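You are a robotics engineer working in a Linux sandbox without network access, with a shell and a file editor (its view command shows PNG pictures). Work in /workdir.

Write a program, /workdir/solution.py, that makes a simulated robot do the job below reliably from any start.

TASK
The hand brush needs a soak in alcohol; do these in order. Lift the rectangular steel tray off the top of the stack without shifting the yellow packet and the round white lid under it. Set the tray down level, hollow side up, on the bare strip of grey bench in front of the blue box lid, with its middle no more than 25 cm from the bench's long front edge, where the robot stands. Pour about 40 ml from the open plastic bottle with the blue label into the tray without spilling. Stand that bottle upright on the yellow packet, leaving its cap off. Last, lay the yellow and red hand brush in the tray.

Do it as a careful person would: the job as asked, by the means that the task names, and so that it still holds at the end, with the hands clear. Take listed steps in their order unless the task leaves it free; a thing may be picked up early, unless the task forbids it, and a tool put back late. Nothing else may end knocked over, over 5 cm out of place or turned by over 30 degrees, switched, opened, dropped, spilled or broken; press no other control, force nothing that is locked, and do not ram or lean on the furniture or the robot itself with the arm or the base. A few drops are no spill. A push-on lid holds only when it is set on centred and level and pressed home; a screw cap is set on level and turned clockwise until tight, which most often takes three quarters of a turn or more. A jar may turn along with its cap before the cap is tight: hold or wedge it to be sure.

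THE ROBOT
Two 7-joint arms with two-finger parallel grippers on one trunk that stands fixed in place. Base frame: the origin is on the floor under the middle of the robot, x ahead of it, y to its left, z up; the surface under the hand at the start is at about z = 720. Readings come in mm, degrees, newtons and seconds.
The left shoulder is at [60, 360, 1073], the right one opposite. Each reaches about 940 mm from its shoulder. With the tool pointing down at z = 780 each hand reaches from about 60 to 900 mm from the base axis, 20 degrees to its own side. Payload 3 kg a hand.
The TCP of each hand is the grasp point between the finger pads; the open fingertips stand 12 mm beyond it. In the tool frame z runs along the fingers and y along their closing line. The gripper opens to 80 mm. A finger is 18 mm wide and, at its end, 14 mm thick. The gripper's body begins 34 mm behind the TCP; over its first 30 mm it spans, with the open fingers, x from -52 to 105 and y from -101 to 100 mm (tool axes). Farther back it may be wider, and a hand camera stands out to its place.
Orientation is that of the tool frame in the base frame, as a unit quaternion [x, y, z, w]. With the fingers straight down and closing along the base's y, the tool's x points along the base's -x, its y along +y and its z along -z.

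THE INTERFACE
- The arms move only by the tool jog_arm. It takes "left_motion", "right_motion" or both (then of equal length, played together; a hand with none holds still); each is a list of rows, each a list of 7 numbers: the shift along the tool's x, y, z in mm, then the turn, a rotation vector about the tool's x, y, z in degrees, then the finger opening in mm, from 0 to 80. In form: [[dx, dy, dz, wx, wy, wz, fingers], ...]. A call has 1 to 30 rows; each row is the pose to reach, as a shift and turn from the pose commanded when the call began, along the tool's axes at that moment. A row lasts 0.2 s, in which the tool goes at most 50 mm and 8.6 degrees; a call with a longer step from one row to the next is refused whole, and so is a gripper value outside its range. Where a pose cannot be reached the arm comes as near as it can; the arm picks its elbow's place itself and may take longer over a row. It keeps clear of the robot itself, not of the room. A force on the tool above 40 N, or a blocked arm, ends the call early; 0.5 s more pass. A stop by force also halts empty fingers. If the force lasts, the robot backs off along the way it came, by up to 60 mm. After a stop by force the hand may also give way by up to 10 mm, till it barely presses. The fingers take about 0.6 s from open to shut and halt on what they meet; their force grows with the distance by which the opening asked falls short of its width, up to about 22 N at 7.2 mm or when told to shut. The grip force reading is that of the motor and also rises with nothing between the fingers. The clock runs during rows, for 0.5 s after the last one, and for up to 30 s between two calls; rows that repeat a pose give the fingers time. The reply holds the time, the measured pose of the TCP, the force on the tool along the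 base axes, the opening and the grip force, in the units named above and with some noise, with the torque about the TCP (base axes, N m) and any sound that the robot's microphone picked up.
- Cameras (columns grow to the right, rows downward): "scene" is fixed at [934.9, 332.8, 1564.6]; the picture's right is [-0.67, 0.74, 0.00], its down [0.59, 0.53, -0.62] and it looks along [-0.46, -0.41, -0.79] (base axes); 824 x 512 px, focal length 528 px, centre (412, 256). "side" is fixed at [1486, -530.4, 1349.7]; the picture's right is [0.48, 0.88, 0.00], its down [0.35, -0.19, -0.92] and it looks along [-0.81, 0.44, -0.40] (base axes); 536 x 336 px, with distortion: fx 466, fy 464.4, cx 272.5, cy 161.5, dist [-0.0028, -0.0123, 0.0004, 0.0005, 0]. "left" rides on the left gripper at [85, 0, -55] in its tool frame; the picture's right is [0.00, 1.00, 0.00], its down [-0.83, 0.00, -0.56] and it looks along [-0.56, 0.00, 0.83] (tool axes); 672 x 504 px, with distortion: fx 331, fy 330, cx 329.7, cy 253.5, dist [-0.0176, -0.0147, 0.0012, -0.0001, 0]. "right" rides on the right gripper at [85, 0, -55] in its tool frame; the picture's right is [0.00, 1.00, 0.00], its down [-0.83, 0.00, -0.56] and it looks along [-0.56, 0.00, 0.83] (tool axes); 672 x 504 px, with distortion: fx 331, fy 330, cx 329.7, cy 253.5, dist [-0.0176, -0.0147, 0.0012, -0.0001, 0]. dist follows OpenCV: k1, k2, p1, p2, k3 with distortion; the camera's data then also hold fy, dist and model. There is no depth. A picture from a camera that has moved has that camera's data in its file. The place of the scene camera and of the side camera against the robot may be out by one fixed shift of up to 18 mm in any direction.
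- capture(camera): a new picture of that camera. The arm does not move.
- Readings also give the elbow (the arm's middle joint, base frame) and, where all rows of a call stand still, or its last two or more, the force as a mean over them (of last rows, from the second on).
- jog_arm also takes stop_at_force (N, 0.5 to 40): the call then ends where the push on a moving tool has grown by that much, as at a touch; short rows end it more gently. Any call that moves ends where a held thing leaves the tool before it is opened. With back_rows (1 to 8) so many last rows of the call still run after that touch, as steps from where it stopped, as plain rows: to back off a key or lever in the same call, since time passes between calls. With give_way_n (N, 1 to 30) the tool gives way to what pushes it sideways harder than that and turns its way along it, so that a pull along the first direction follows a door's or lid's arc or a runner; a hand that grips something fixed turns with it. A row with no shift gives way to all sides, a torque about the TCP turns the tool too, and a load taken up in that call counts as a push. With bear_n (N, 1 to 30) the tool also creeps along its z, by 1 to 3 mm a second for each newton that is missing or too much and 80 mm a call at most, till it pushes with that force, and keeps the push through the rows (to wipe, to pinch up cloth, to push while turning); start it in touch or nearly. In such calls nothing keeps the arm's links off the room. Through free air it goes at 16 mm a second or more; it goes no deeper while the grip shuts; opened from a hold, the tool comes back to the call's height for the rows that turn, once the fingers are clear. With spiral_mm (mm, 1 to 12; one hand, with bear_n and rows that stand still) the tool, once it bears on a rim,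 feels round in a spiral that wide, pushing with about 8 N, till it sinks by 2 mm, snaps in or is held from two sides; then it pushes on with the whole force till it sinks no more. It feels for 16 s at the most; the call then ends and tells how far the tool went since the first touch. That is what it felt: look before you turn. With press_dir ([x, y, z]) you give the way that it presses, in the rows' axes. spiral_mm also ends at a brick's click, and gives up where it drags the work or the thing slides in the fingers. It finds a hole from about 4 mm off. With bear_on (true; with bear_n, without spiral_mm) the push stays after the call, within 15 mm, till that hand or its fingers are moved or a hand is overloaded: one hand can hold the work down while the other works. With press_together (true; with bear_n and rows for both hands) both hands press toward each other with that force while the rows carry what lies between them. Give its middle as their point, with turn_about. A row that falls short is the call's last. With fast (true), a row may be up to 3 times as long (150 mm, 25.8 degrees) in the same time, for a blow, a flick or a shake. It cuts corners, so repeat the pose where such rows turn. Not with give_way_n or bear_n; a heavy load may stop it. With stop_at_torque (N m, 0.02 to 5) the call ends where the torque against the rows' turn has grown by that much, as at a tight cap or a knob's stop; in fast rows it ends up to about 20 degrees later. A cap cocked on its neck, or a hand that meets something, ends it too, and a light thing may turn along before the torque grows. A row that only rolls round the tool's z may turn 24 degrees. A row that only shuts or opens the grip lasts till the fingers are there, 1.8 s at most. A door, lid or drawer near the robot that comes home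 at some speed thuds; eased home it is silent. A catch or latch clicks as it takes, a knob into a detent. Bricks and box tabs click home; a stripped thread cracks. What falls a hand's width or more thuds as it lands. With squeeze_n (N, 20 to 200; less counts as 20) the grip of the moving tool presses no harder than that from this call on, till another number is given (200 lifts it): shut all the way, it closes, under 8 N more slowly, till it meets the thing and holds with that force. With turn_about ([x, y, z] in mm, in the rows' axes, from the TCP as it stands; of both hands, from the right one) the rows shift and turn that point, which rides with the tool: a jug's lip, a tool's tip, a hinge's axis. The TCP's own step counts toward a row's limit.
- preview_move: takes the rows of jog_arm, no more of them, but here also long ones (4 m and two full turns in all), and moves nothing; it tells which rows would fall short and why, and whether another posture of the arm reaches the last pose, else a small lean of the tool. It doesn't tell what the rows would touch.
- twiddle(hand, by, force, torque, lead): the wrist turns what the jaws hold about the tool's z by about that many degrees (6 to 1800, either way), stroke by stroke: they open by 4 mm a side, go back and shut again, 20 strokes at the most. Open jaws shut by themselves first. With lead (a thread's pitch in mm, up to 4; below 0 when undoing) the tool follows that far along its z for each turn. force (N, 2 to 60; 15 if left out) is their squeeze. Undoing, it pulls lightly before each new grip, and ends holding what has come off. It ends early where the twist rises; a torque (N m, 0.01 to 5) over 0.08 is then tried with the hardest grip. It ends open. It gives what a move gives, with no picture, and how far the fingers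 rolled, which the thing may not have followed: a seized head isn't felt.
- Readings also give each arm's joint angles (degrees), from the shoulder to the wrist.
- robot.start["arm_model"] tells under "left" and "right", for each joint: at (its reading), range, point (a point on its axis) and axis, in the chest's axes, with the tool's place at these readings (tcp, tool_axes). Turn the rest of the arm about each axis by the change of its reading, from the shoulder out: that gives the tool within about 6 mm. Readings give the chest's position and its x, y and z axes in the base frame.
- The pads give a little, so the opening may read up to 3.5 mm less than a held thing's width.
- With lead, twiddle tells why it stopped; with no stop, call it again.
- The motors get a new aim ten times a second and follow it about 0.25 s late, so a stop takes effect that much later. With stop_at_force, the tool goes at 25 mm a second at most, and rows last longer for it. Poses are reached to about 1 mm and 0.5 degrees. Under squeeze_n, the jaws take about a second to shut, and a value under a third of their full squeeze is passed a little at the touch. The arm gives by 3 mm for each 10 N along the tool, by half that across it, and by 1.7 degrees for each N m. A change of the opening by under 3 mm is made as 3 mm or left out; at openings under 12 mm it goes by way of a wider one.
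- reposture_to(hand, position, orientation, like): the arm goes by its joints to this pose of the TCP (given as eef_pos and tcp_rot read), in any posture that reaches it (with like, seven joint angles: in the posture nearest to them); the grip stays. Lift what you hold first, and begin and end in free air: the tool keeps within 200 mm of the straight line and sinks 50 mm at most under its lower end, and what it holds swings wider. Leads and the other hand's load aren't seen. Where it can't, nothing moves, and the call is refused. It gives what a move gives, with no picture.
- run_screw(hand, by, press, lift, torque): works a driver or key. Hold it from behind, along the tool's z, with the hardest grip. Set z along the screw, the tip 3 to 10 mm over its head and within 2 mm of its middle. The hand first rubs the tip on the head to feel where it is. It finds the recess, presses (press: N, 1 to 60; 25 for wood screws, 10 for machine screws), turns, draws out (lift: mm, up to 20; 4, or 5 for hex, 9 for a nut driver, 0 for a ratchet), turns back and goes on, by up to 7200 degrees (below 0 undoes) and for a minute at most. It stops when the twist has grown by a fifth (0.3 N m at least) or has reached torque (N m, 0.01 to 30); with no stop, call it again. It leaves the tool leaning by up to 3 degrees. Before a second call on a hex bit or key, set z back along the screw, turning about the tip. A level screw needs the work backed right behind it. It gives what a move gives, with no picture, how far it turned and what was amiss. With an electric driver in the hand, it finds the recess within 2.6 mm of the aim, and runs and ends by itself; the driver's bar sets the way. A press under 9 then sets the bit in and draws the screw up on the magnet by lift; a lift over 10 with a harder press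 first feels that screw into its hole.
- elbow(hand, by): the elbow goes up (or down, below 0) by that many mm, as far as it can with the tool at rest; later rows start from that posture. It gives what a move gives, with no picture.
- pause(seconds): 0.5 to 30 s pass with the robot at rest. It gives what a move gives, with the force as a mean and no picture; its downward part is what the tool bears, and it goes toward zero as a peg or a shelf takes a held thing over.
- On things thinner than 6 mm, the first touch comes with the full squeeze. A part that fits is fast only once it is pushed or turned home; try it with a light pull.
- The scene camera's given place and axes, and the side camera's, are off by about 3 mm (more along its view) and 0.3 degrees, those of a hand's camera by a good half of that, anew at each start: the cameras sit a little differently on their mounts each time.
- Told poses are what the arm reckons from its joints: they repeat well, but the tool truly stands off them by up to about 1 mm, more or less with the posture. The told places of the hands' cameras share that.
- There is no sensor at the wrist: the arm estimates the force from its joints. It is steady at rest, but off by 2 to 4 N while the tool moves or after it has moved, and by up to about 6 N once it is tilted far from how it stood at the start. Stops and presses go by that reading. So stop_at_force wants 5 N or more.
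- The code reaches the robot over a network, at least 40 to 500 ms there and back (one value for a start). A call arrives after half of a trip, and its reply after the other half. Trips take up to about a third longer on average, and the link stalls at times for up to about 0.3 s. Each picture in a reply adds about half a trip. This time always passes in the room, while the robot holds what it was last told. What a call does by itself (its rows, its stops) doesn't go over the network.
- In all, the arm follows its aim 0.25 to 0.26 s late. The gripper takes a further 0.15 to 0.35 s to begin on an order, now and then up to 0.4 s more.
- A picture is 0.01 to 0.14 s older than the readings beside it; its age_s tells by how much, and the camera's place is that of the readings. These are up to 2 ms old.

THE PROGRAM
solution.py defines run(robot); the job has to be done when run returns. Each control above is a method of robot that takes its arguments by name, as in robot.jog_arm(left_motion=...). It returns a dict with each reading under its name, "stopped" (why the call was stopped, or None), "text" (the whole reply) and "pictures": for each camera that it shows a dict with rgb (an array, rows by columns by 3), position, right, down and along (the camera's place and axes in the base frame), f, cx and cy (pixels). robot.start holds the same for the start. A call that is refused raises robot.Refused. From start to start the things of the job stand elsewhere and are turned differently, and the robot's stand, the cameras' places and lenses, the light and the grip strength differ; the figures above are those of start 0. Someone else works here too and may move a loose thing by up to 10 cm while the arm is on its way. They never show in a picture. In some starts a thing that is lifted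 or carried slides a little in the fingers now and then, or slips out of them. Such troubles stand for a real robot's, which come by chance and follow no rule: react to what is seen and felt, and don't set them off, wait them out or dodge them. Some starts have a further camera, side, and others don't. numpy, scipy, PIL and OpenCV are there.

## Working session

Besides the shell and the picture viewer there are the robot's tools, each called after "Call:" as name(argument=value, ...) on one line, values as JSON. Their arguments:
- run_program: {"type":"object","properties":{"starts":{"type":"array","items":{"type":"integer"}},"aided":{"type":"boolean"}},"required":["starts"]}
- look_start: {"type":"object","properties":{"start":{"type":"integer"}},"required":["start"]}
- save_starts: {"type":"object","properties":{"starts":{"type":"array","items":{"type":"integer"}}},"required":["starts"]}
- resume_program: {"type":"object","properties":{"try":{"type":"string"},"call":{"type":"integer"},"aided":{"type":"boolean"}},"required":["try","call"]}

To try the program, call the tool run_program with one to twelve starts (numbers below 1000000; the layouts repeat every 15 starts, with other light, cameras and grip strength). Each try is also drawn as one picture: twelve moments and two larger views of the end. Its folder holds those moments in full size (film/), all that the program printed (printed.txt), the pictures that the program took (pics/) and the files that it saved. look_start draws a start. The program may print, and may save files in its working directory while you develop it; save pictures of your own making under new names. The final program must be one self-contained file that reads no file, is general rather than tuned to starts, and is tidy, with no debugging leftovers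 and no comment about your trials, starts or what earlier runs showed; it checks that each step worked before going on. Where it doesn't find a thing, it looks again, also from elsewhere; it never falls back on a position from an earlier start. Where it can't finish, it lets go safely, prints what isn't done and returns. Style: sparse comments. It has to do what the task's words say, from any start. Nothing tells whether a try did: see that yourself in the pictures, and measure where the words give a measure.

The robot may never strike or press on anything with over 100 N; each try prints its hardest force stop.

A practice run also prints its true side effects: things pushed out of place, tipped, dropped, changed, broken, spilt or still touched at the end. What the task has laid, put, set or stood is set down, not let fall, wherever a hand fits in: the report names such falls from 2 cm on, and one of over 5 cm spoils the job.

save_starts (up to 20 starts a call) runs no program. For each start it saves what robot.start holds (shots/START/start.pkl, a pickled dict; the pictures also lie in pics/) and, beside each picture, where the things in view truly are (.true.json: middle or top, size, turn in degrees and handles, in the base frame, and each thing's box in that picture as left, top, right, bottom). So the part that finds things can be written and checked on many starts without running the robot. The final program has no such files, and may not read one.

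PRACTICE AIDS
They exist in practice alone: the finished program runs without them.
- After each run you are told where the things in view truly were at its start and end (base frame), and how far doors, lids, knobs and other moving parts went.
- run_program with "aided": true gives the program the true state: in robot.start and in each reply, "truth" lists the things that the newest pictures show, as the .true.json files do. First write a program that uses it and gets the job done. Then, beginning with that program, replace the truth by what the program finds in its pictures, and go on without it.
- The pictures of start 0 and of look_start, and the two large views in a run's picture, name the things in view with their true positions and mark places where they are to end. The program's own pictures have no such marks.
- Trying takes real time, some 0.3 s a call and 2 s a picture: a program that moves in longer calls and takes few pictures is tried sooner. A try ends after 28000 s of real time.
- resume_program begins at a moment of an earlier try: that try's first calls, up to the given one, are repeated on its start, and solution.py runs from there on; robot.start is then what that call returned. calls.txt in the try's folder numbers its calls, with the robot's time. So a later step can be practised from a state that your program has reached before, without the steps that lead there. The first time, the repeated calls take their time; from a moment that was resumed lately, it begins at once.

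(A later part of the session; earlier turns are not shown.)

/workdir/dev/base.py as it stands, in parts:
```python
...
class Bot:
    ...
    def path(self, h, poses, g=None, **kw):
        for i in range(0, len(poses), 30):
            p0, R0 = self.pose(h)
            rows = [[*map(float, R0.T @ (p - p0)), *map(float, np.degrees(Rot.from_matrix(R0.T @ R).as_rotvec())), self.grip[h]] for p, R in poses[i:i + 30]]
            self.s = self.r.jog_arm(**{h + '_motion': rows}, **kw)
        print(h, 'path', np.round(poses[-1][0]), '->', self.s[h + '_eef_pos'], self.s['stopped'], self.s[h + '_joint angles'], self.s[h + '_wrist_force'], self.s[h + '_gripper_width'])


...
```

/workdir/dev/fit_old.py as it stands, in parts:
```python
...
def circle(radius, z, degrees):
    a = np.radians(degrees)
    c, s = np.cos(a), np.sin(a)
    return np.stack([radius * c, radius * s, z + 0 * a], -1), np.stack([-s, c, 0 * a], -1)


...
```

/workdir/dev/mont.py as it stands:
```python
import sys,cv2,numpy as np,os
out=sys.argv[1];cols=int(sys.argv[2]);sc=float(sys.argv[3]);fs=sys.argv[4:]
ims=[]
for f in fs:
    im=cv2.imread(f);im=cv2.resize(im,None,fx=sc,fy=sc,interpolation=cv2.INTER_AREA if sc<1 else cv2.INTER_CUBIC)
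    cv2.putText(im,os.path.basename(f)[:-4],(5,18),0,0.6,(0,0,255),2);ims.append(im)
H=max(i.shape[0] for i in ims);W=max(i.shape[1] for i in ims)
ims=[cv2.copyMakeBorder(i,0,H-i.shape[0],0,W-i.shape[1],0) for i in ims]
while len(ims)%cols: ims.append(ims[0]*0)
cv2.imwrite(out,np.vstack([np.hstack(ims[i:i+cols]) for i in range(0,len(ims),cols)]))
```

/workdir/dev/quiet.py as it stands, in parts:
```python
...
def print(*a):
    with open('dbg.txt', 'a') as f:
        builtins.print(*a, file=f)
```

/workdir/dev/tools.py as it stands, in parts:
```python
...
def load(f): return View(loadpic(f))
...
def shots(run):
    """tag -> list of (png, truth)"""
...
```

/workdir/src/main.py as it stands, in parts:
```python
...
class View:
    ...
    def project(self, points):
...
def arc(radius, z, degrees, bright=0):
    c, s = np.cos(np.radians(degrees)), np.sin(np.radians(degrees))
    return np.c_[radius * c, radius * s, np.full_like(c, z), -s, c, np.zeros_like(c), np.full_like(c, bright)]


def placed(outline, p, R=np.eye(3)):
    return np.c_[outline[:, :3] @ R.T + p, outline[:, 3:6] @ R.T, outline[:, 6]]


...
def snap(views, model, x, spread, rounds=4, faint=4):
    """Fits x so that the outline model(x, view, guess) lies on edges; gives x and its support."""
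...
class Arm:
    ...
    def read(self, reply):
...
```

Call:
run_program(starts=[20,21])

```text
start 20: the program ran to its end; ended at 184 s after 111 calls; force stops 0; side effects: hand brush tipped; picture: runs/008_start20/film.png
truly, at the start (base frame, mm): steel dish for used swabs middle [380.0, 0.0, 771.0], turned -90.0 degrees; bench front top [378.0, 170.0, 720.0], turned -90.0 degrees; alcohol refill bottle middle [402.0, -351.0, 795.0], turned 105.0 degrees; yellow taped packet middle [380.0, 0.0, 747.0], turned -90.0 degrees; yellow hand brush middle [820.0, 62.0, 732.0], turned -73.0 degrees; blue screw cap middle [500.0, -250.0, 728.0], turned -90.0 degrees; cream brush cup middle [610.0, -570.0, 768.0], turned -90.0 degrees; black right sandal middle [716.0, 259.0, 760.0], turned 136.0 degrees; white wipe middle [775.0, -91.0, 750.0], its own corners [[769.0, -13.0, 747.0], [708.0, -155.0, 721.0], [822.0, -179.0, 720.0], [794.0, -19.0, 744.0]], 58% lying open; pale blue toothbrush middle [715.0, 91.0, 727.0], turned 95.0 degrees; sponge middle [750.0, -610.0, 736.0]
truly, at the end (base frame, mm): steel dish for used swabs middle [405.0, 214.0, 729.0], turned -90.0 degrees; bench front top [378.0, 170.0, 720.0], turned -90.0 degrees; alcohol refill bottle middle [380.0, -3.0, 837.0], turned 128.0 degrees; yellow taped packet middle [380.0, 0.0, 747.0], turned -90.0 degrees; yellow hand brush middle [408.0, 239.0, 747.0], turned -88.0 degrees; white pail lid middle [380.0, 0.0, 726.0], turned -90.0 degrees; blue screw cap middle [500.0, -250.0, 728.0], turned -90.0 degrees; black right sandal middle [716.0, 259.0, 760.0], turned 136.0 degrees; cream brush cup middle [610.0, -570.0, 768.0], turned -90.0 degrees; pale blue toothbrush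 middle [715.0, 91.0, 727.0], turned 95.0 degrees
truly, parts that move: steel pump dish slides from 0 (shut) to 6 (open) mm: -0 at the start, -0 to -0 on the way, -0 at the end
Poured about 49 ml.
Stopped: the left arm fell short: out of reach. Not done: lay the brush in the tray.

start 21: the program ran to its end; ended at 57 s after 39 calls; force stops 0; side effects: alcohol bottle is still touched; picture: runs/008_start21/film.png
truly, at the start (base frame, mm): steel dish for used swabs middle [380.0, 0.0, 771.0], turned -90.0 degrees; bench front top [378.0, 170.0, 720.0], turned -90.0 degrees; alcohol refill bottle middle [362.0, -130.0, 795.0], turned 14.0 degrees; yellow taped packet middle [380.0, 0.0, 747.0], turned -90.0 degrees; yellow hand brush middle [820.0, 62.0, 732.0], turned -73.0 degrees; blue screw cap middle [500.0, -250.0, 728.0], turned -90.0 degrees; white pail lid middle [380.0, 0.0, 726.0], turned -90.0 degrees; white wipe middle [775.0, -91.0, 750.0], its own corners [[769.0, -13.0, 747.0], [708.0, -155.0, 721.0], [822.0, -179.0, 720.0], [794.0, -19.0, 744.0]], 58% lying open; black right sandal middle [716.0, 259.0, 760.0], turned 136.0 degrees
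truly, at the end (base frame, mm): steel dish for used swabs middle [400.0, 216.0, 729.0], turned -90.0 degrees; bench front top [378.0, 170.0, 720.0], turned -90.0 degrees; alcohol refill bottle middle [364.0, -126.0, 796.0], turned 17.0 degrees; yellow taped packet middle [380.0, 0.0, 747.0], turned -90.0 degrees; yellow hand brush middle [820.0, 62.0, 732.0], turned -73.0 degrees; white pail lid middle [380.0, 0.0, 726.0], turned -90.0 degrees; blue screw cap middle [500.0, -250.0, 728.0], turned -90.0 degrees; black right sandal middle [716.0, 259.0, 760.0], turned 136.0 degrees; white wipe middle [775.0, -91.0, 750.0], its own corners [[769.0, -13.0, 747.0], [708.0, -155.0, 721.0], [822.0, -179.0, 720.0], [794.0, -19.0, 744.0]], 58% lying open; yellow tape roll middle [780.0, -48.0, 735.0], turned -50.0 degrees; pale blue toothbrush middle [715.0, 91.0, 727.0], turned 95.0 degrees
Stopped: a thing slipped out of the right hand. Not done: pour the alcohol; stand the bottle on the packet; lay the brush in the tray.
```

```bash
cd /workdir && ls runs/008_start20 runs/008_start21; cat runs/008_start20/dbg.txt | cut -c1-170
```

```text
runs/008_start20:
calls.txt
dbg.txt
film
film.png
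pics
printed.txt
shots.json
solution.py
walls.pkl

runs/008_start21:
calls.txt
dbg.txt
film
film.png
pics
printed.txt
shots.json
solution.py
walls.pkl
0 l _read2 [547, 224, 1101] q=[9, -8, 6, 124, 1, 64, 15] w=79.9 
0 r _read2 [594, -323, 1045] q=[3, -1, 1, 123, 0, 57, 4] w=79.9 
2 r _read2 [400, -583, 1006] q=[-37, 21, -18, 116, 42, 118, 23] w=79.9 
4 l _read2 [400, 60, 1040] q=[20, -9, 19, 132, 11, 67, 32] w=79.9 
    pic 1 left
    pic 2 right
7 r _read2 [506, -449, 985] q=[-23, 28, -7, 105, 40, 116, 26] w=79.9 
10 l _read2 [420, 19, 1000] q=[28, -7, 14, 140, 17, 40, -61] w=79.9 
    pic 3 left
    pic 4 right
    snap calibrate ([0.82, 0.08, 0.88], 0.44)
    snap calibrate ([1.55, -0.79, 0.79], 0.44)
  > find_tray ([380.27, -0.82, 778.79], R[-90.0, 0.1, -0.5])
  > find_front_edge ([239.27, -0.82, 720.0], [1.0, 0.0, 0.0])
  > find_bottle [401.12, -351.4, 720.23]
    fits [0.82, 0.44, 0.44, 0.31, 0.2]
17 l _read2 [379, 0, 940] q=[29, 0, 19, 140, 0, 40, -41] w=79.9 
    pic 5 left
  > find_tray ([379.9, -0.08, 779.38], R[-89.9, -0.2, 1.0])
    pic 6 right
    snap shift_tray ([400.68, -350.48, 718.97], 0.35)
  > tray_grasp (([423.35, -0.01, 782.15], R[90.1, 0.2, -173.0]), ([447.77, 214.18, 739.0], R[90.0, 0.0, -172.0]))
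    fits [0.79, 0.77, 0.77, 0.46, 0.46]
21 l _read2 [429, 0, 826] q=[27, 22, 15, 130, -1, 34, -47] w=25.7 
    pic 7 left
  > find_tray ([380.52, -0.11, 779.8], R[-90.2, 0.3, -0.0])
    fits [0.65, 0.36, 0.28, 0.19, 0.17]
24 l _read2 [424, 0, 783] q=[29, 28, 14, 130, -3, 28, -46] w=25.7 
26 l _read2 [424, 0, 783] q=[28, 28, 14, 130, -3, 28, -46] w=2.4 
27 l _read2 [423, 0, 808] q=[30, 24, 13, 131, -1, 30, -46] w=2.4 
30 l _read2 [449, 214, 811] q=[11, 13, 9, 148, 1, 27, -72] w=2.4 
32 l _read2 [448, 214, 755] q=[12, 23, 8, 146, -1, 18, -70] w=2.4 
36 l _read2 [448, 214, 741] q=[11, 26, 8, 145, -1, 18, -70] w=2.4 stopped in row 12 (left hand): the force on the tool changed by as much as was asked; the 
  > carry_tray True
38 l _read2 [448, 214, 740] q=[11, 26, 7, 145, -2, 17, -70] w=24.5 
39 l _read2 [454, 214, 780] q=[10, 19, 9, 146, 0, 23, -71] w=24.5 
41 l _read2 [478, 214, 901] q=[8, 2, 11, 143, 4, 42, -74] w=24.5 
42 l _read2 [404, 214, 939] q=[11, -18, 13, 159, 6, 38, -72] w=79.7 
    pic 8 left
  > find_tray ([405.01, 213.06, 737.13], R[-89.9, -0.2, 1.4])
  > find_packet [379.27, -3.32, 762.0]
    fits [0.82, 0.82, 0.82, 0.81, 0.58]
46 l _read2 [480, 490, 1020] q=[-5, -15, -12, 143, -4, 52, -104] w=79.7 
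48 r _read2 [400, -505, 938] q=[-31, 18, -16, 130, 45, 102, 19] w=79.9 
    pic 9 right
    snap approach_bottle ([401.77, -344.35, 714.16], 0.41)
50 r _read2 [401, -498, 837] q=[-31, 32, -14, 127, 48, 95, 11] w=79.9 
    pic 10 right
    snap approach_bottle ([401.9, -345.93, 715.53], 0.34)
52 r _read2 [401, -459, 833] q=[-28, 30, -12, 133, 51, 91, 11] w=79.9 
    pic 11 right
    snap approach_bottle ([401.86, -350.5, 719.98], 0.39)
54 r _read2 [401, -413, 813] q=[-26, 30, -9, 136, 56, 86, 9] w=79.9 
    pic 12 right
    snap approach_bottle ([402.03, -349.37, 719.31], 0.39)
57 r _read2 [402, -352, 808] q=[-22, 29, -5, 142, 62, 82, 8] w=79.9 
    pic 13 right
    snap approach_bottle ([402.2, -350.41, 719.75], 0.41)
60 r _read2 [402, -352, 808] q=[-22, 29, -5, 142, 62, 82, 8] w=53.3 
  > approach_bottle True
    pic 14 right
    snap check ([0.16, 0.13, -0.2, 0.17, 0.22], 0.50)
63 r _read2 [402, -353, 824] q=[-22, 26, -5, 143, 62, 82, 9] w=53.3 
64 r _read2 [402, -352, 875] q=[-22, 16, -6, 146, 60, 85, 14] w=53.3 
    pic 15 left
  > find_tray ([406.23, 212.73, 736.93], R[-90.5, 1.4, 0.2])
  > watch_tray 1.26
    fits [0.61, 0.45, 0.44, 0.44, 0.34]
71 r _read2 [420, 196, 873] q=[22, 46, 24, 101, 70, 64, 41] w=53.0 
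    pic 16 right
    snap check ([-2.02, -0.23, 8.0, -6.16, 0.46], 0.51)
73 r _read2 [421, 196, 879] q=[19, 48, 26, 100, 72, 69, 38] w=53.0 
77 r _read2 [420, 196, 878] q=[19, 48, 26, 100, 72, 69, 38] w=53.0 
    pic 17 right
    snap check ([-2.06, -0.46, 7.81, -6.18, 0.35], 0.58)
    pic 18 right
    snap check ([-2.08, -0.48, 7.86, -6.21, 0.35], 0.58)
  > read_level 65.50
  > tilt_leaving 86.01
    pic 19 right
    snap check ([-2.08, -0.5, 7.86, -6.21, 0.32], 0.58)
  > tilt_now 0.23
81 r _read2 [434, 177, 864] q=[27, 39, 19, 104, 61, 54, 48] w=53.0 
    pic 20 right
    snap check ([-2.48, -0.04, 8.23, -6.01, 0.48], 0.53)
  > tilt_now 24.47
84 r _read2 [444, 166, 833] q=[41, 36, 8, 106, 42, 41, 66] w=53.0 
    pic 21 right
    snap check ([-2.72, 0.04, 7.89, -6.02, 0.56], 0.47)
  > tilt_now 50.03
    pic 22 left
  > find_tray ([405.96, 212.03, 736.59], R[-90.0, 0.3, -0.6])
  > watch_tray 0.76
    fits [0.51, 0.45, 0.44, 0.3, 0.25]
88 r _read2 [445, 161, 815] q=[50, 37, 2, 106, 31, 36, 77] w=53.0 
    pic 23 right
    snap check ([-2.91, -0.31, 8.2, -5.99, 0.55], 0.45)
  > tilt_now 62.10
91 r _read2 [446, 162, 799] q=[59, 40, -7, 104, 20, 36, 90] w=53.0 
    pic 24 right
    snap check ([-2.94, -0.35, 8.36, -5.71, 0.57], 0.47)
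  > tilt_now 74.00
93 r _read2 [446, 161, 795] q=[61, 40, -8, 104, 18, 36, 91] w=53.0 
    pic 25 right
    snap check ([-3.18, -0.11, 8.3, -5.77, 0.65], 0.47)
  > tilt_now 75.68
96 r _read2 [446, 161, 794] q=[62, 41, -10, 104, 16, 36, 93] w=53.0 
    pic 26 right
    snap check ([-2.66, -0.18, 8.64, -5.77, 0.57], 0.46)
  > tilt_now 77.78
99 r _read2 [446, 162, 791] q=[64, 41, -11, 103, 15, 37, 95] w=53.0 
    pic 27 right
    snap check ([-3.0, -0.09, 8.44, -5.84, 0.6], 0.46)
  > tilt_now 79.61
102 r _read2 [446, 162, 788] q=[66, 42, -13, 103, 13, 37, 97] w=53.0 
    pic 28 right
    snap check ([-2.94, -0.05, 8.62, -5.76, 0.68], 0.44)
  > tilt_now 81.73
104 r _read2 [445, 162, 784] q=[67, 43, -14, 102, 11, 38, 99] w=53.0 
    pic 29 right
    snap check ([-2.85, -0.16, 7.94, -5.74, 0.56], 0.44)
  > tilt_now 83.90
107 r _read2 [445, 162, 783] q=[68, 43, -15, 102, 10, 38, 101] w=53.0 
    pic 30 right
    snap check ([-3.11, -0.23, 8.77, -5.6, 0.6], 0.42)
  > tilt_now 85.37
109 r _read2 [446, 162, 781] q=[69, 44, -16, 102, 10, 38, 101] w=53.0 
    pic 31 right
    snap check ([-2.39, -0.14, 7.49, -4.73, 0.6], 0.42)
  > tilt_now 84.89
111 r _read2 [445, 163, 782] q=[70, 44, -16, 101, 8, 39, 102] w=53.0 
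    pic 32 right
    snap check ([-2.41, -0.24, 7.83, -4.83, 0.61], 0.42)
  > tilt_now 86.43
118 r _read2 [445, 163, 782] q=[70, 44, -16, 101, 8, 39, 102] w=53.0 
    pic 33 right
    snap check ([-2.52, -0.21, 7.49, -4.86, 0.64], 0.42)
  > tilt_now 86.49
124 r _read2 [420, 193, 878] q=[19, 47, 25, 100, 72, 68, 39] w=53.0 
    pic 34 right
    snap check ([-1.72, 0.18, 6.53, -5.22, 0.57], 0.56)
126 r _read2 [420, 195, 878] q=[19, 48, 26, 100, 72, 68, 38] w=53.0 
129 r _read2 [420, 196, 878] q=[19, 48, 26, 100, 72, 68, 38] w=53.0 
    pic 35 right
    snap check ([-2.0, 0.13, 6.53, -5.11, 0.62], 0.57)
    pic 36 right
    snap check ([-2.0, 0.13, 6.56, -5.1, 0.59], 0.57)
  > read_level 41.75
134 r _read2 [381, -6, 880] q=[1, 24, 24, 139, 86, 71, 19] w=53.0 
    pic 37 left
  > find_packet [378.27, -1.32, 762.0]
    pic 38 right
    snap check ([-1.67, 0.34, 6.71, -4.96, 0.69], 0.54)
136 r _read2 [380, -6, 862] q=[1, 27, 24, 138, 86, 70, 16] w=53.0 
    pic 39 right
    snap check ([-1.66, 0.36, 6.6, -5.08, 0.68], 0.50)
139 r _read2 [380, -6, 854] q=[1, 29, 23, 138, 86, 70, 15] w=53.0 stopped in row 8 (right hand): the force on the tool changed by as much as was asked; the 
141 r _read2 [380, -6, 854] q=[1, 29, 23, 138, 86, 70, 15] w=79.9 
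143 r _read2 [401, -62, 858] q=[-3, 27, 19, 138, 79, 74, 17] w=79.9 
    pic 40 right
145 r _read2 [418, -109, 879] q=[-7, 24, 16, 139, 73, 79, 19] w=79.9 
    pic 41 right
147 r _read2 [432, -147, 883] q=[-10, 24, 13, 137, 68, 82, 20] w=79.9 
    pic 42 right
  > read_level 42.25
FINAL LEVEL 42.25
    snap stand_bottle ([379.82, -3.5, 762.15], 0.45)
151 r _read2 [420, -380, 1000] q=[-27, 4, -4, 138, 48, 100, 28] w=79.9 
    pic 43 left
  > find_tray ([406.61, 214.19, 737.98], R[-90.4, 1.5, -0.3])
  > watch_tray 2.26
    fits [0.64, 0.63, 0.45, 0.44, 0.33]
155 l _read2 [560, 180, 1060] q=[8, -5, 11, 127, 0, 52, 10] w=79.7 
    pic 44 left
  > find_brush ([810.93, 88.42, 739.0], [0.3, -0.95, -0.0])
159 l _read2 [775, 73, 924] q=[19, 51, 5, 62, -5, 67, 14] w=79.7 
    pic 45 left
  > find_brush ([811.26, 89.88, 739.0], [0.3, -0.96, -0.0])
162 l _read2 [782, 81, 859] q=[13, 48, 11, 83, -20, 34, -40] w=79.7 
    pic 46 left
  > find_brush ([811.42, 88.32, 739.0], [0.3, -0.95, -0.0])
165 l _read2 [803, 77, 786] q=[14, 60, 9, 72, -20, 32, -40] w=45.8 
    pic 47 left
  > find_brush ([812.08, 86.81, 739.0], [0.3, -0.95, -0.0])
168 l _read2 [817, 73, 743] q=[15, 70, 9, 61, -20, 34, -41] w=45.8 
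170 l _read2 [817, 73, 743] q=[15, 70, 9, 61, -20, 34, -41] w=28.3 
  > take_brush ([812.08, 86.81, 739.0], [0.3, -0.95, -0.0], [-0.01, -1.0, 0.0])
171 l _read2 [816, 74, 763] q=[15, 67, 9, 64, -20, 35, -41] w=28.3 
173 l _read2 [794, 76, 840] q=[14, 53, 10, 78, -20, 35, -40] w=28.3 
178 l _read2 [407, 254, 838] q=[6, 4, 0, 170, -31, -11, -53] w=26.9 
180 l _read2 [408, 253, 771] q=[19, 22, -7, 166, -14, -25, -65] w=9.1 
183 l _read2 [408, 252, 772] q=[19, 22, -7, 166, -14, -25, -65] w=44.2 
184 l _read2 [396, 259, 800] q=[17, 13, -7, 170, -17, -19, -64] w=44.2 
```

View /workdir/runs/008_start20/film.png

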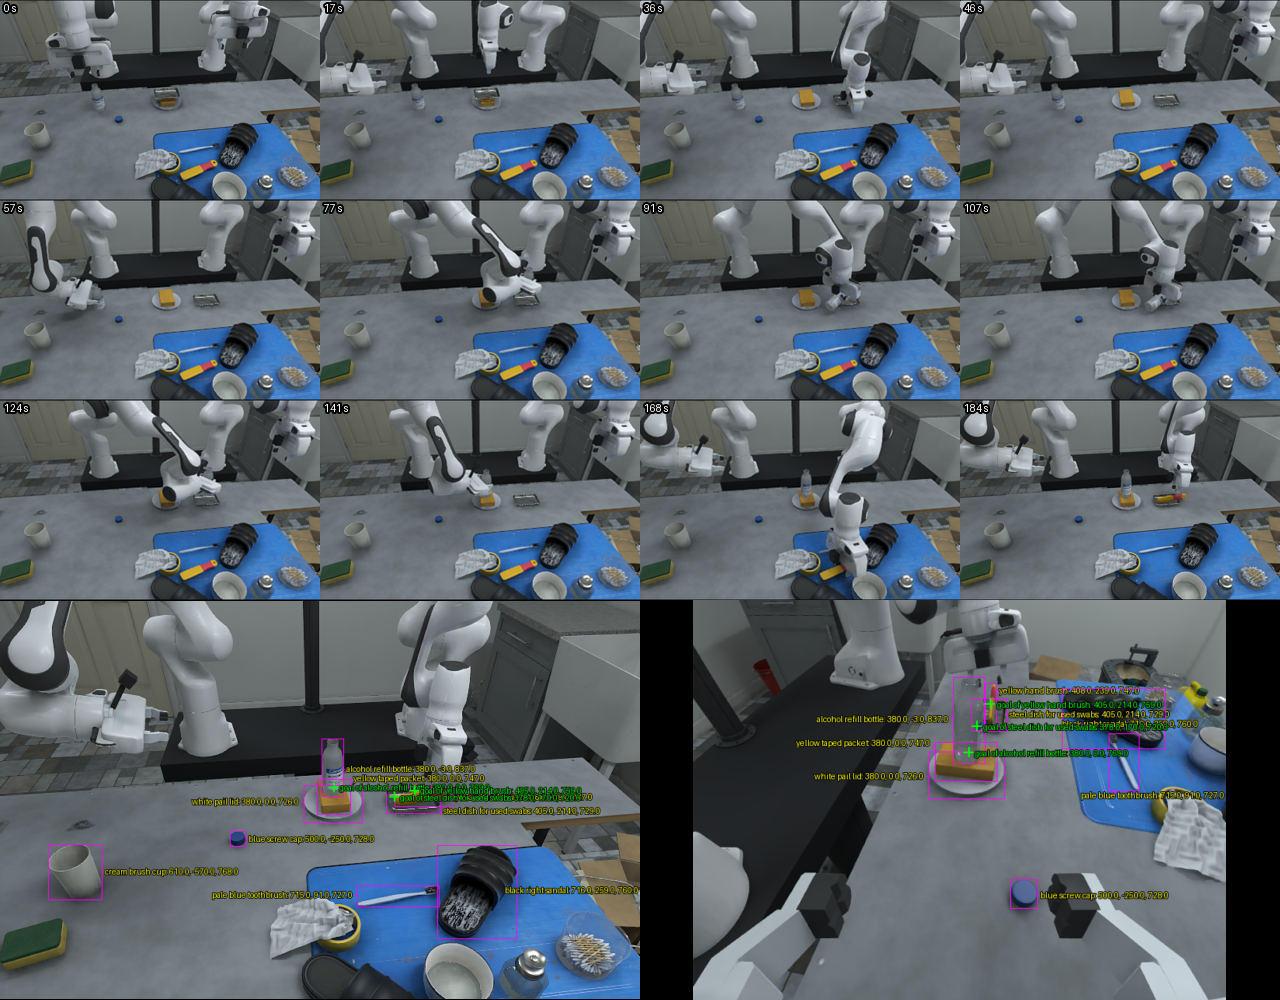

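```bash
cd /workdir && tail -22 runs/008_start21/dbg.txt | cut -c1-200; ls runs/008_start20/film; tail -12 runs/008_start20/calls.txt | cut -c1-250; tail -5 runs/008_start21/calls.txt | cut -c1-400
```

```text
42 l _read2 [480, 491, 1020] q=[-4, -15, -13, 143, -4, 52, -104] w=79.9 
44 r _read2 [376, -284, 938] q=[-15, 1, -5, 155, 61, 86, 22] w=79.9 
    pic 9 right
    snap approach_bottle ([360.65, -129.24, 719.73], 0.35)
46 r _read2 [377, -281, 838] q=[-14, 21, -3, 149, 65, 80, 9] w=79.9 
    pic 10 right
    snap approach_bottle ([361.53, -129.3, 719.56], 0.36)
48 r _read2 [373, -242, 833] q=[-11, 21, 0, 151, 72, 78, 8] w=79.9 
    pic 11 right
    snap approach_bottle ([361.57, -129.91, 720.04], 0.38)
49 r _read2 [369, -193, 813] q=[-7, 24, 5, 151, 80, 73, 5] w=79.9 
    pic 12 right
    snap approach_bottle ([361.6, -129.31, 719.64], 0.39)
51 r _read2 [361, -132, 807] q=[-2, 26, 11, 151, 90, 70, 4] w=79.9 
    pic 13 right
    snap approach_bottle ([361.92, -130.04, 719.87], 0.37)
54 r _read2 [361, -132, 808] q=[-2, 26, 11, 151, 90, 70, 4] w=52.6 
  > approach_bottle True
    pic 14 right
    snap check ([0.08, -1.01, -0.25, 0.24, -0.08], 0.42)
55 r _read2 [361, -132, 822] q=[-3, 22, 11, 152, 90, 70, 6] w=52.8 
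57 r _read2 [362, -133, 874] q=[-3, 11, 12, 156, 89, 72, 13] w=27.0 stopped in row 5 (right hand): the held thing left the tool; the commanded pose is now the
00_0s.png
01_17s.png
02_36s.png
03_46s.png
04_57s.png
05_77s.png
06_91s.png
07_107s.png
08_124s.png
09_141s.png
10_168s.png
11_184s.png
100 162.1 s jog_arm
101 162.4 s capture
102 164.6 s jog_arm
103 164.9 s capture
104 167.8 s jog_arm
105 169.7 s jog_arm
106 171.4 s jog_arm
107 173.4 s jog_arm
108 177.8 s jog_arm
109 179.9 s jog_arm
110 182.7 s jog_arm
111 184.3 s jog_arm
35 51.5 s capture
36 53.6 s jog_arm
37 53.7 s capture
38 55.1 s jog_arm
39 56.7 s jog_arm
```

View /workdir/runs/008_start21/film.png

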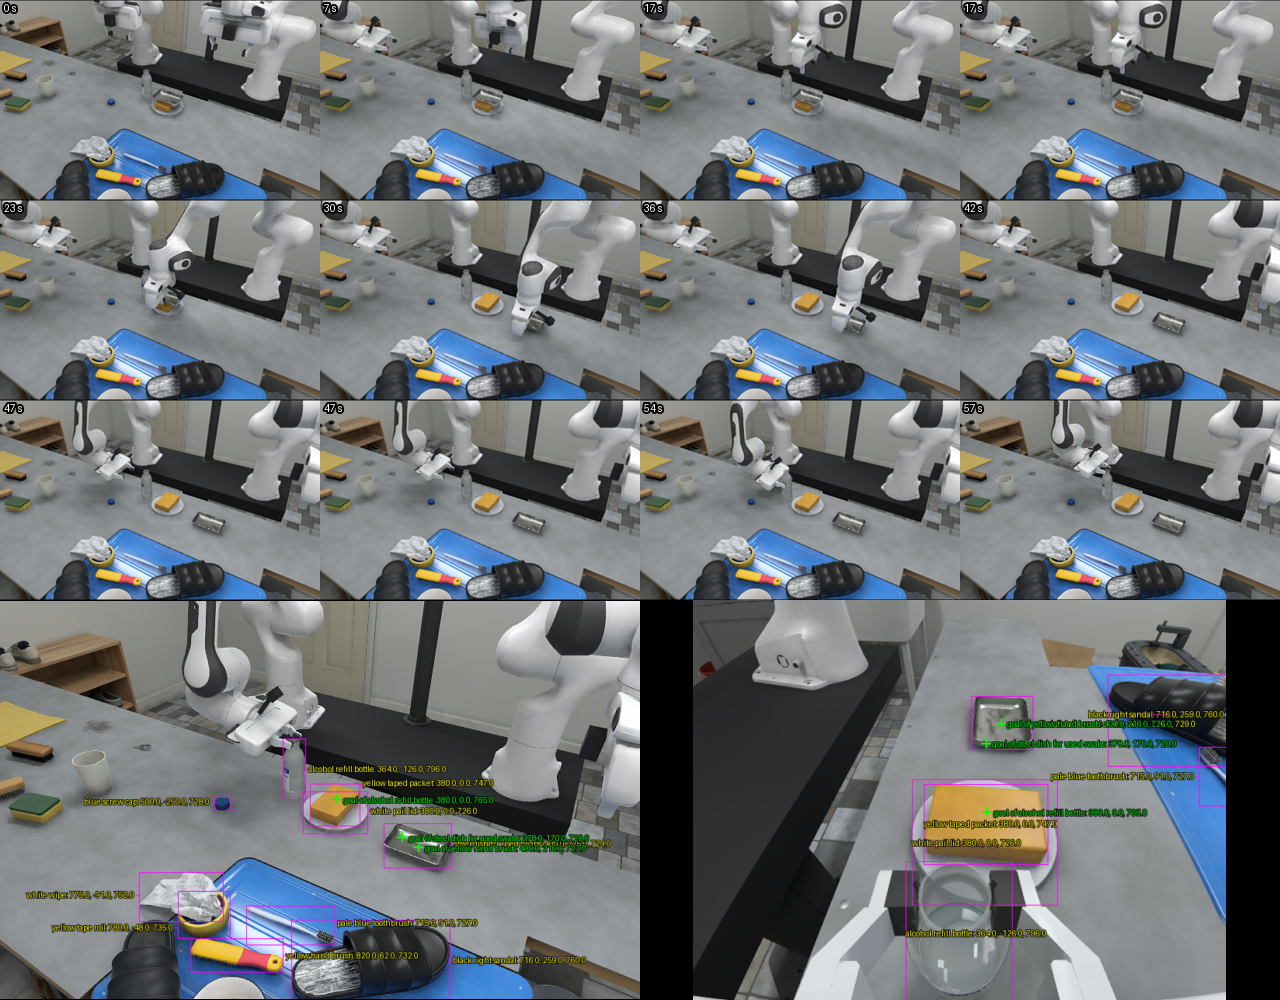

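```bash
cd /workdir && ls runs/008_start20/pics | tail -12; python3 - <<'E'
from PIL import Image
import glob
a=Image.open('runs/008_start20/film/11_184s.png'); print(a.size)
f=sorted(glob.glob('runs/008_start20/pics/*left.png'))
b=Image.open(f[-1]); c=Image.open(f[-2]);
d=Image.open('runs/008_start21/film/11_57s.png' if glob.glob('runs/008_start21/film/11_57s.png') else sorted(glob.glob('runs/008_start21/film/*'))[-1])
W=Image.new('RGB',(1344,504+400))
W.paste(b,(0,0));W.paste(c,(672,0))
w,h=a.size
W.paste(a.crop((int(w*.6),int(h*.4),int(w*.76),int(h*.55))).resize((672,400),Image.LANCZOS),(0,504))
W.paste(d.crop((int(w*.27),int(h*.8),int(w*.47),int(h*.99))).resize((672,400),Image.LANCZOS),(672,504))
W.save('v/a.png')
E
```

```text
114_right.json
114_right.png
117_left.json
117_left.png
119_left.json
119_left.png
122_left.json
122_left.png
124_left.json
124_left.png
126_left.json
126_left.png
(640, 400)
```

View /workdir/v/a.png

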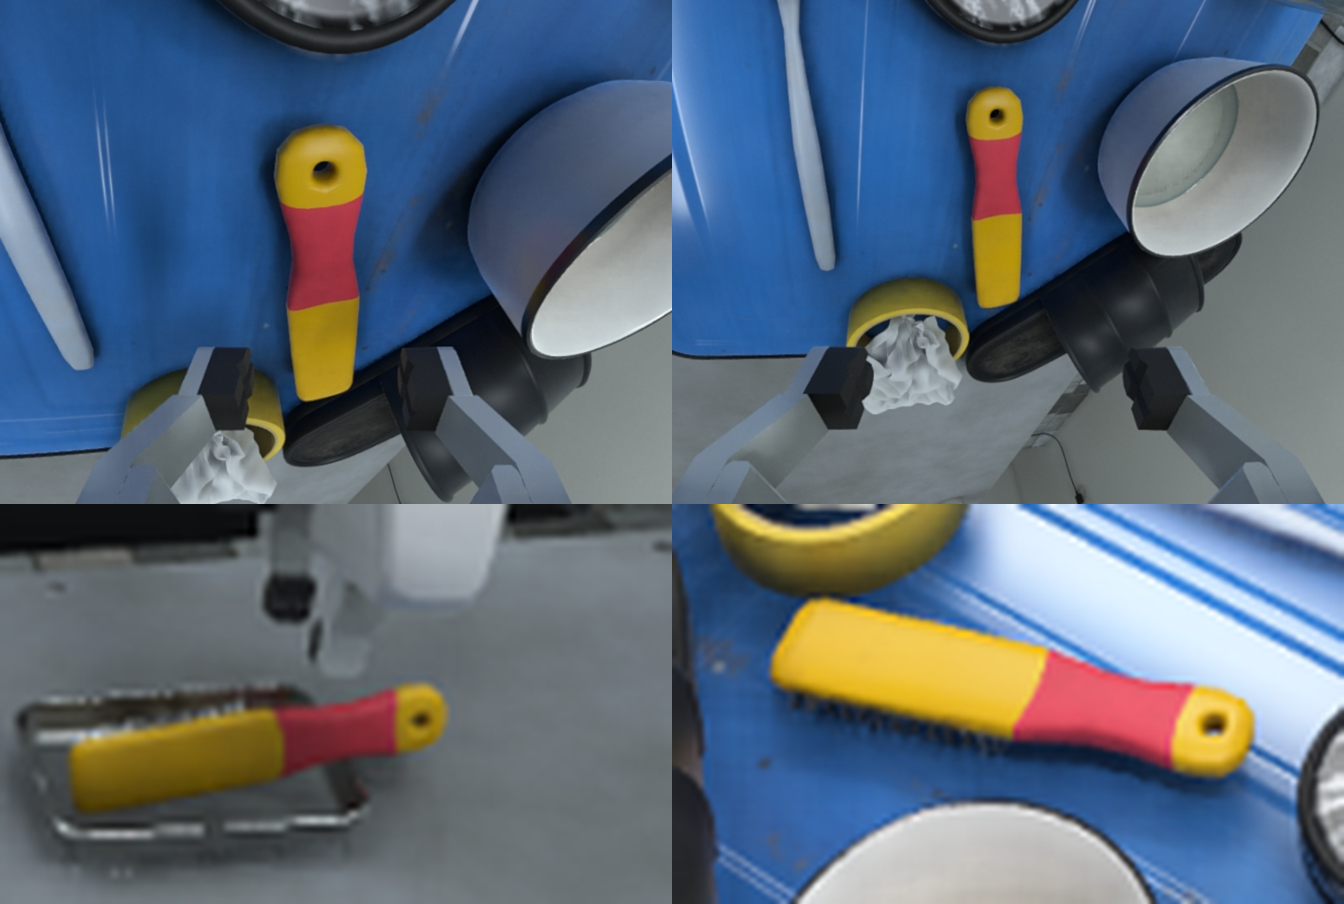

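```bash
cd /workdir && python3 - <<'E'
import json,glob,collections
names=collections.OrderedDict()
for f in sorted(glob.glob('shots/*/pics/*.true.json'))[:200]:
    d=json.load(open(f))
    st=f.split('/')[1]
    if st not in('0','5','6'): continue
    th=d if isinstance(d,list) else d.get('things',d)
    for t in th:
        names.setdefault((st,t['name']),{k:v for k,v in t.items() if k not in('box','name')})
for k,v in names.items():
    if k[0]=='5': print(k,str(v)[:200])
print(set(k[1] for k in names))
E
cat dev/tools.py | head -60
```

```text
('5', 'steel dish for used swabs') {'centre': [380.0, 0.0, 771.0], 'size': [130.0, 90.0, 18.0], 'yaw': -90.0, 'tilt': 0, 'foot_top_z': [762.0, 780.0]}
('5', 'bench front') {'top': [378.0, 170.0, 720.0], 'size': [1280.0, 260.0], 'yaw': -90.0}
('5', 'alcohol refill bottle') {'centre': [402.0, -351.0, 795.0], 'size': [54.0, 53.0, 150.0], 'yaw': 105.0, 'tilt': 0, 'foot_top_z': [720.0, 870.0]}
('5', 'yellow taped packet') {'centre': [380.0, 0.0, 747.0], 'size': [75.0, 115.0, 30.0], 'yaw': -90.0, 'tilt': 0, 'foot_top_z': [732.0, 762.0]}
('5', 'yellow hand brush') {'centre': [820.0, 62.0, 732.0], 'size': [155.0, 32.0, 24.0], 'yaw': -73.0, 'tilt': 0, 'foot_top_z': [720.0, 744.0]}
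('5', 'blue screw cap') {'centre': [500.0, -250.0, 728.0], 'size': [35.0, 35.0, 17.0], 'yaw': -90.0, 'tilt': 0, 'foot_top_z': [720.0, 737.0]}
('5', 'black right sandal') {'centre': [716.0, 260.0, 760.0], 'size': [270.0, 108.0, 79.0], 'yaw': 136.0, 'tilt': 0, 'foot_top_z': [720.0, 799.0]}
('5', 'pale blue toothbrush') {'centre': [715.0, 91.0, 727.0], 'size': [177.0, 12.0, 15.0], 'yaw': 95.0, 'tilt': 0, 'foot_top_z': [720.0, 735.0]}
('5', 'white wipe') {'centre': [775.0, -91.0, 750.0], 'corners': [[805.0, -38.0, 745.0], [765.0, -16.0, 748.0], [708.0, -155.0, 721.0], [822.0, -179.0, 720.0]], 'top_z': 772.0, 'own_corners': [[770.0, -13.0, 747.0], [708
('5', 'cream brush cup') {'centre': [610.0, -570.0, 768.0], 'size': [76.0, 74.0, 95.0], 'yaw': -90.0, 'tilt': 0, 'foot_top_z': [720.0, 815.0]}
('5', 'white pail lid') {'centre': [380.0, 0.0, 726.0], 'size': [156.0, 156.0, 12.0], 'yaw': -90.0, 'tilt': 0, 'foot_top_z': [720.0, 732.0]}
('5', 'yellow tape roll') {'centre': [780.0, -48.0, 735.0], 'size': [88.0, 87.0, 30.0], 'yaw': -50.0, 'tilt': 0, 'foot_top_z': [720.0, 750.0]}
('5', 'steel pump dish') {'centre': [930.0, 242.0, 815.0], 'handles': [[930.0, 242.0, 819.0]], 'moves': 'slides', 'axis': [0.0, 0.0, -1.0], 'now': -0.0, 'shut_open': [0.0, 6.0]}
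('5', 'steel pump collar') {'centre': [930.0, 242.0, 768.0], 'size': [43.0, 43.0, 72.0], 'yaw': -81.0, 'tilt': 0, 'foot_top_z': [732.0, 804.0]}
('5', 'sponge') {'centre': [750.0, -610.0, 736.0], 'corners': [[791.0, -646.0, 723.0], [767.0, -559.0, 723.0], [709.0, -574.0, 723.0], [733.0, -661.0, 749.0]], 'top_z': 752.0}
{'white pail lid', 'white wipe', 'yellow taped packet', 'steel pump collar', 'bench front', 'cream brush cup', 'steel dish for used swabs', 'blue screw cap', 'black right sandal', 'pale blue toothbrush', 'yellow tape roll', 'alcohol refill bottle', 'sponge', 'steel pump dish', 'yellow hand brush'}
import json,glob,pickle,os,sys
for _f in ('base','kin','cam','enh','fit','level','find','colour'): exec(open(f'/workdir/dev/{_f}.py').read())
def loadpic(f):
    d=json.load(open(f[:-4]+'.json'));d['rgb']=cv2.imread(f)[:,:,::-1];return d
def load(f): return View(loadpic(f))
np.set_printoptions(precision=1,suppress=True,linewidth=200)

def shots(run):
    """tag -> list of (png, truth)"""
    log=json.load(open(f'{run}/log.json'))
    fs=[f for f in sorted(glob.glob(f'{run}/pics/*.png')) if not os.path.basename(f).startswith('000_')]
    out={}
    for l,f in zip(log,fs):
        assert l['cam'] in os.path.basename(f),(l,f)
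        out.setdefault(l['tag'],[]).append((f,l.get('truth')))
    return out
def draw(v,pts,z=3,gain=3,pad=15):
    pts=pts[:,:3];uv=v.project(pts);lo=np.maximum(uv.min(0)-pad,0).astype(int);hi=np.minimum(uv.max(0)+pad,[v.w,v.h]).astype(int)
    im=enh(v.rgb[:,:,::-1],(*lo,*hi),z,gain)
    for p in (uv-lo+0.5)*z-0.5: cv2.circle(im,tuple(np.round(p).astype(int).tolist()),1,(0,0,255),-1)
    return im
def hcat(ims):
    H=max(i.shape[0] for i in ims)
    return np.hstack([cv2.copyMakeBorder(i,0,H-i.shape[0],0,0,0) for i in ims])
def vcat(ims):
    W=max(i.shape[1] for i in ims)
    return np.vstack([cv2.copyMakeBorder(i,0,0,0,W-i.shape[1],0) for i in ims])
RUNS=sorted(glob.glob('/workdir/runs/006_*')+glob.glob('/workdir/runs/007_*'),key=lambda r:int(r.split('start')[1]))
MOUNT=np.array([[0,1,0],[-.827,0,-.562],[-.562,0,.827]]);MOUNT/=np.linalg.norm(MOUNT,axis=1)[:,None]
def toolof(v):
    R=Rot.from_matrix(v.axes.T@MOUNT).as_matrix();return v.pos-R@[85,0,-54.5],R
_cal={}
def cal(run,hand):
    if (run,hand) not in _cal:
        s=shots(run);vs=[load(s[t][0][0]) for t in (('L1','L2') if hand=='left' else ('R1','R2'))]
        def mod(x,v,x0):
            p,R=toolof(v);return placed(PADS,p-v.axes.T@x,R)
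        _cal[run,hand]=snap(vs,mod,[0,0,0],[2.5]*3,soft=10)[0]
    return _cal[run,hand]
def cload(f):
    v=load(f);run=os.path.dirname(os.path.dirname(f));hand=f[:-4].split('_')[-1]
    if hand in('left','right'): v.pos=v.pos+v.axes.T@cal(run,hand)
    return v
```

```bash
mkdir -p /workdir/dev && cd /workdir && cat > dev/m.py <<'E'
import sys,json,glob,pickle,os
exec(open('/workdir/src/main.py').read())
np.set_printoptions(precision=1,suppress=True,linewidth=200)
def loadpic(f):
    d=json.load(open(f[:-4]+'.json'));d['rgb']=cv2.imread(f)[:,:,::-1];return d
def load(f): return View(loadpic(f))
def pics(run):
    fs=[f for f in sorted(glob.glob(f'{run}/pics/*.png')) if not os.path.basename(f).startswith('000_')]
    sh=json.load(open(f'{run}/shots.json'))
    return list(zip(fs,sh))
def view_of(f,s):
    v=load(f);v.pos=np.array(s['pos']);v.tool=np.array(s['p']),np.array(s['R']);return v
def hcat(ims):
    H=max(i.shape[0] for i in ims)
    return np.hstack([cv2.copyMakeBorder(i,0,H-i.shape[0],0,0,0) for i in ims])
def vcat(ims):
    W=max(i.shape[1] for i in ims)
    return np.vstack([cv2.copyMakeBorder(i,0,0,0,W-i.shape[1],0) for i in ims])
def dots(v,pts,im=None,col=(0,255,0)):
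    im=np.ascontiguousarray(v.rgb[:,:,::-1]).astype(np.uint8) if im is None else im
    for p in v.project(pts[:,:3]): cv2.circle(im,tuple(np.round(p).astype(int).tolist()),1,col,-1)
    return im
E
python3 - <<'E'
exec(open('/workdir/dev/m.py').read())
ps=pics('runs/008_start20')[43:47]
vs=[view_of(*p) for p in ps]
best=[]
for z in (770,780,790,800):
  for x0 in (900,915,930):
    x,f=snap(vs[1:3],lambda x,v,g: placed(arc(x[3],0,np.arange(0,360,6.)),x[:3]),[x0,100,z,58],[8,8,8,4],rounds=5)
    best.append((f,x))
best.sort(key=lambda a:-a[0])
for b in best[:5]: print(b)
x=best[0][1]
cv2.imwrite('v/a.png',vcat([hcat([dots(v,placed(arc(x[3],0,np.arange(0,360,6.)),x[:3])) for v in vs[i:i+2]]) for i in (0,2)]))
E
```

```text
(np.float64(0.8112389829075608), array([920.2, 128.7, 778.9,  54.1]))
(np.float64(0.8109623568999167), array([920.1, 128.8, 779. ,  54. ]))
(np.float64(0.8108728545615991), array([920.1, 128.7, 779. ,  54. ]))
(np.float64(0.8100922643284977), array([919.8, 128.8, 779.3,  54. ]))
(np.float64(0.8057685673993863), array([920.4, 128.7, 778.8,  54.1]))
```

View /workdir/v/a.png

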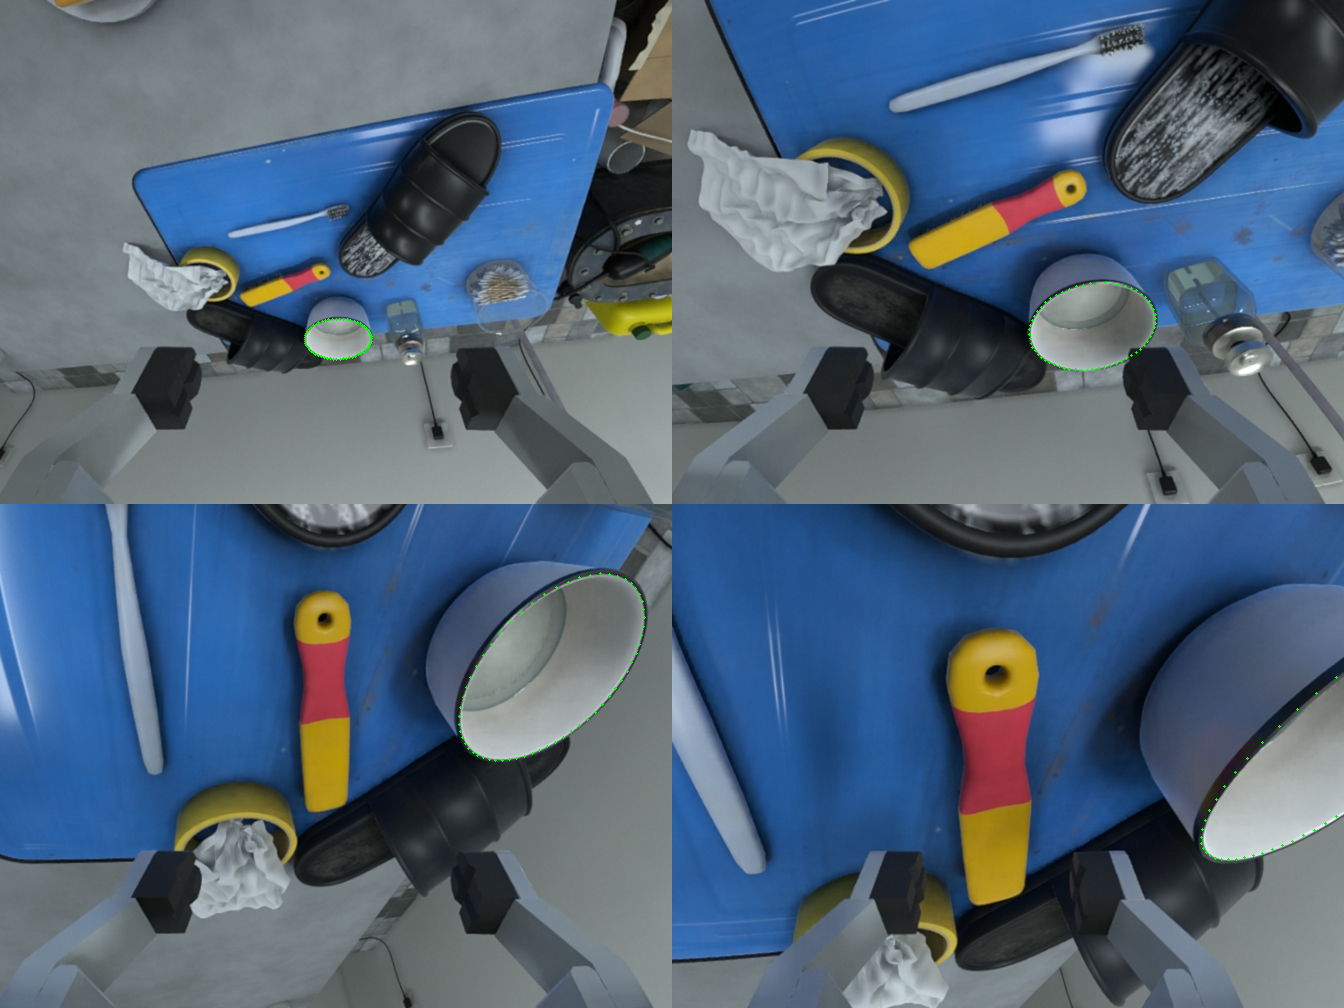

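```bash
cd /workdir && cat > solution.py <<'E'
import numpy as np
from scipy.spatial.transform import Rotation as Rot
def run(robot):
    r=robot.start
    robot.capture(camera='left')
    R=Rot.from_quat(r['left_tcp_rot']).as_matrix()
    for k in range(5):
        d=R.T@[0,0,-13.5]
        r=robot.jog_arm(left_motion=[[*d.tolist(),0,0,0,0]])
        print(r['time'],r['left_eef_pos'],r['left_gripper_width'],r['left_wrist_force'],r['stopped'])
        robot.capture(camera='left')
E
```

```text
(no output)
```

Call:
resume_program(try="008_start20", call=108)

```text
start 20: the program ran to its end; ended at 186 s after 11 calls; force stops 0; side effects: none; picture: runs/009_start20/film.png
truly, at the start (base frame, mm): steel dish for used swabs middle [380.0, 0.0, 771.0], turned -90.0 degrees; bench front top [378.0, 170.0, 720.0], turned -90.0 degrees; alcohol refill bottle middle [402.0, -351.0, 795.0], turned 105.0 degrees; yellow taped packet middle [380.0, 0.0, 747.0], turned -90.0 degrees; yellow hand brush middle [820.0, 62.0, 732.0], turned -73.0 degrees; blue screw cap middle [500.0, -250.0, 728.0], turned -90.0 degrees; cream brush cup middle [610.0, -570.0, 768.0], turned -90.0 degrees; black right sandal middle [716.0, 259.0, 760.0], turned 136.0 degrees; white wipe middle [775.0, -91.0, 750.0], its own corners [[769.0, -13.0, 747.0], [708.0, -155.0, 721.0], [822.0, -179.0, 720.0], [794.0, -19.0, 744.0]], 58% lying open; pale blue toothbrush middle [715.0, 91.0, 727.0], turned 95.0 degrees; sponge middle [750.0, -610.0, 736.0]
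truly, at the end (base frame, mm): steel dish for used swabs middle [405.0, 213.0, 729.0], turned -90.0 degrees; bench front top [378.0, 170.0, 720.0], turned -90.0 degrees; alcohol refill bottle middle [380.0, -3.0, 837.0], turned 128.0 degrees; yellow taped packet middle [380.0, 0.0, 747.0], turned -90.0 degrees; yellow hand brush middle [400.0, 243.0, 738.0], turned -101.0 degrees; white pail lid middle [380.0, 0.0, 726.0], turned -90.0 degrees; black right sandal middle [716.0, 259.0, 760.0], turned 136.0 degrees; blue screw cap middle [500.0, -250.0, 728.0], turned -90.0 degrees; pale blue toothbrush middle [715.0, 91.0, 727.0], turned 95.0 degrees; cream brush cup middle [610.0, -570.0, 768.0], turned -90.0 degrees
truly, parts that move: steel pump dish slides from 0 (shut) to 6 (open) mm: -0 at the start, -0 to -0 on the way, -0 at the end
179.4 [406.8, 253.9, 824.1] 26.9 [2.5, -0.1, -1.1] None
180.9 [406.7, 253.3, 809.9] 26.9 [4.6, 0.5, 1.1] None
182.4 [406.8, 253.4, 796.7] 26.9 [2.6, 1.0, 1.9] None
184.1 [406.5, 253.7, 783.2] 0.0 [3.2, 0.4, 1.3] stopped in row 1 (left hand): the held thing left the tool; the commanded pose is now the measured one
185.6 [406.8, 253.8, 769.7] 0.0 [2.2, -1.6, 3.3] None
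```

```bash
cd /workdir && ls runs/009_start20/pics/*png; python3 dev/mont.py v/a.png 3 0.7 $(ls runs/009_start20/pics/*left.png | tail -6)
```

```text
runs/009_start20/pics/135_left.png
runs/009_start20/pics/137_left.png
runs/009_start20/pics/139_left.png
runs/009_start20/pics/141_left.png
runs/009_start20/pics/143_left.png
runs/009_start20/pics/145_left.png
```

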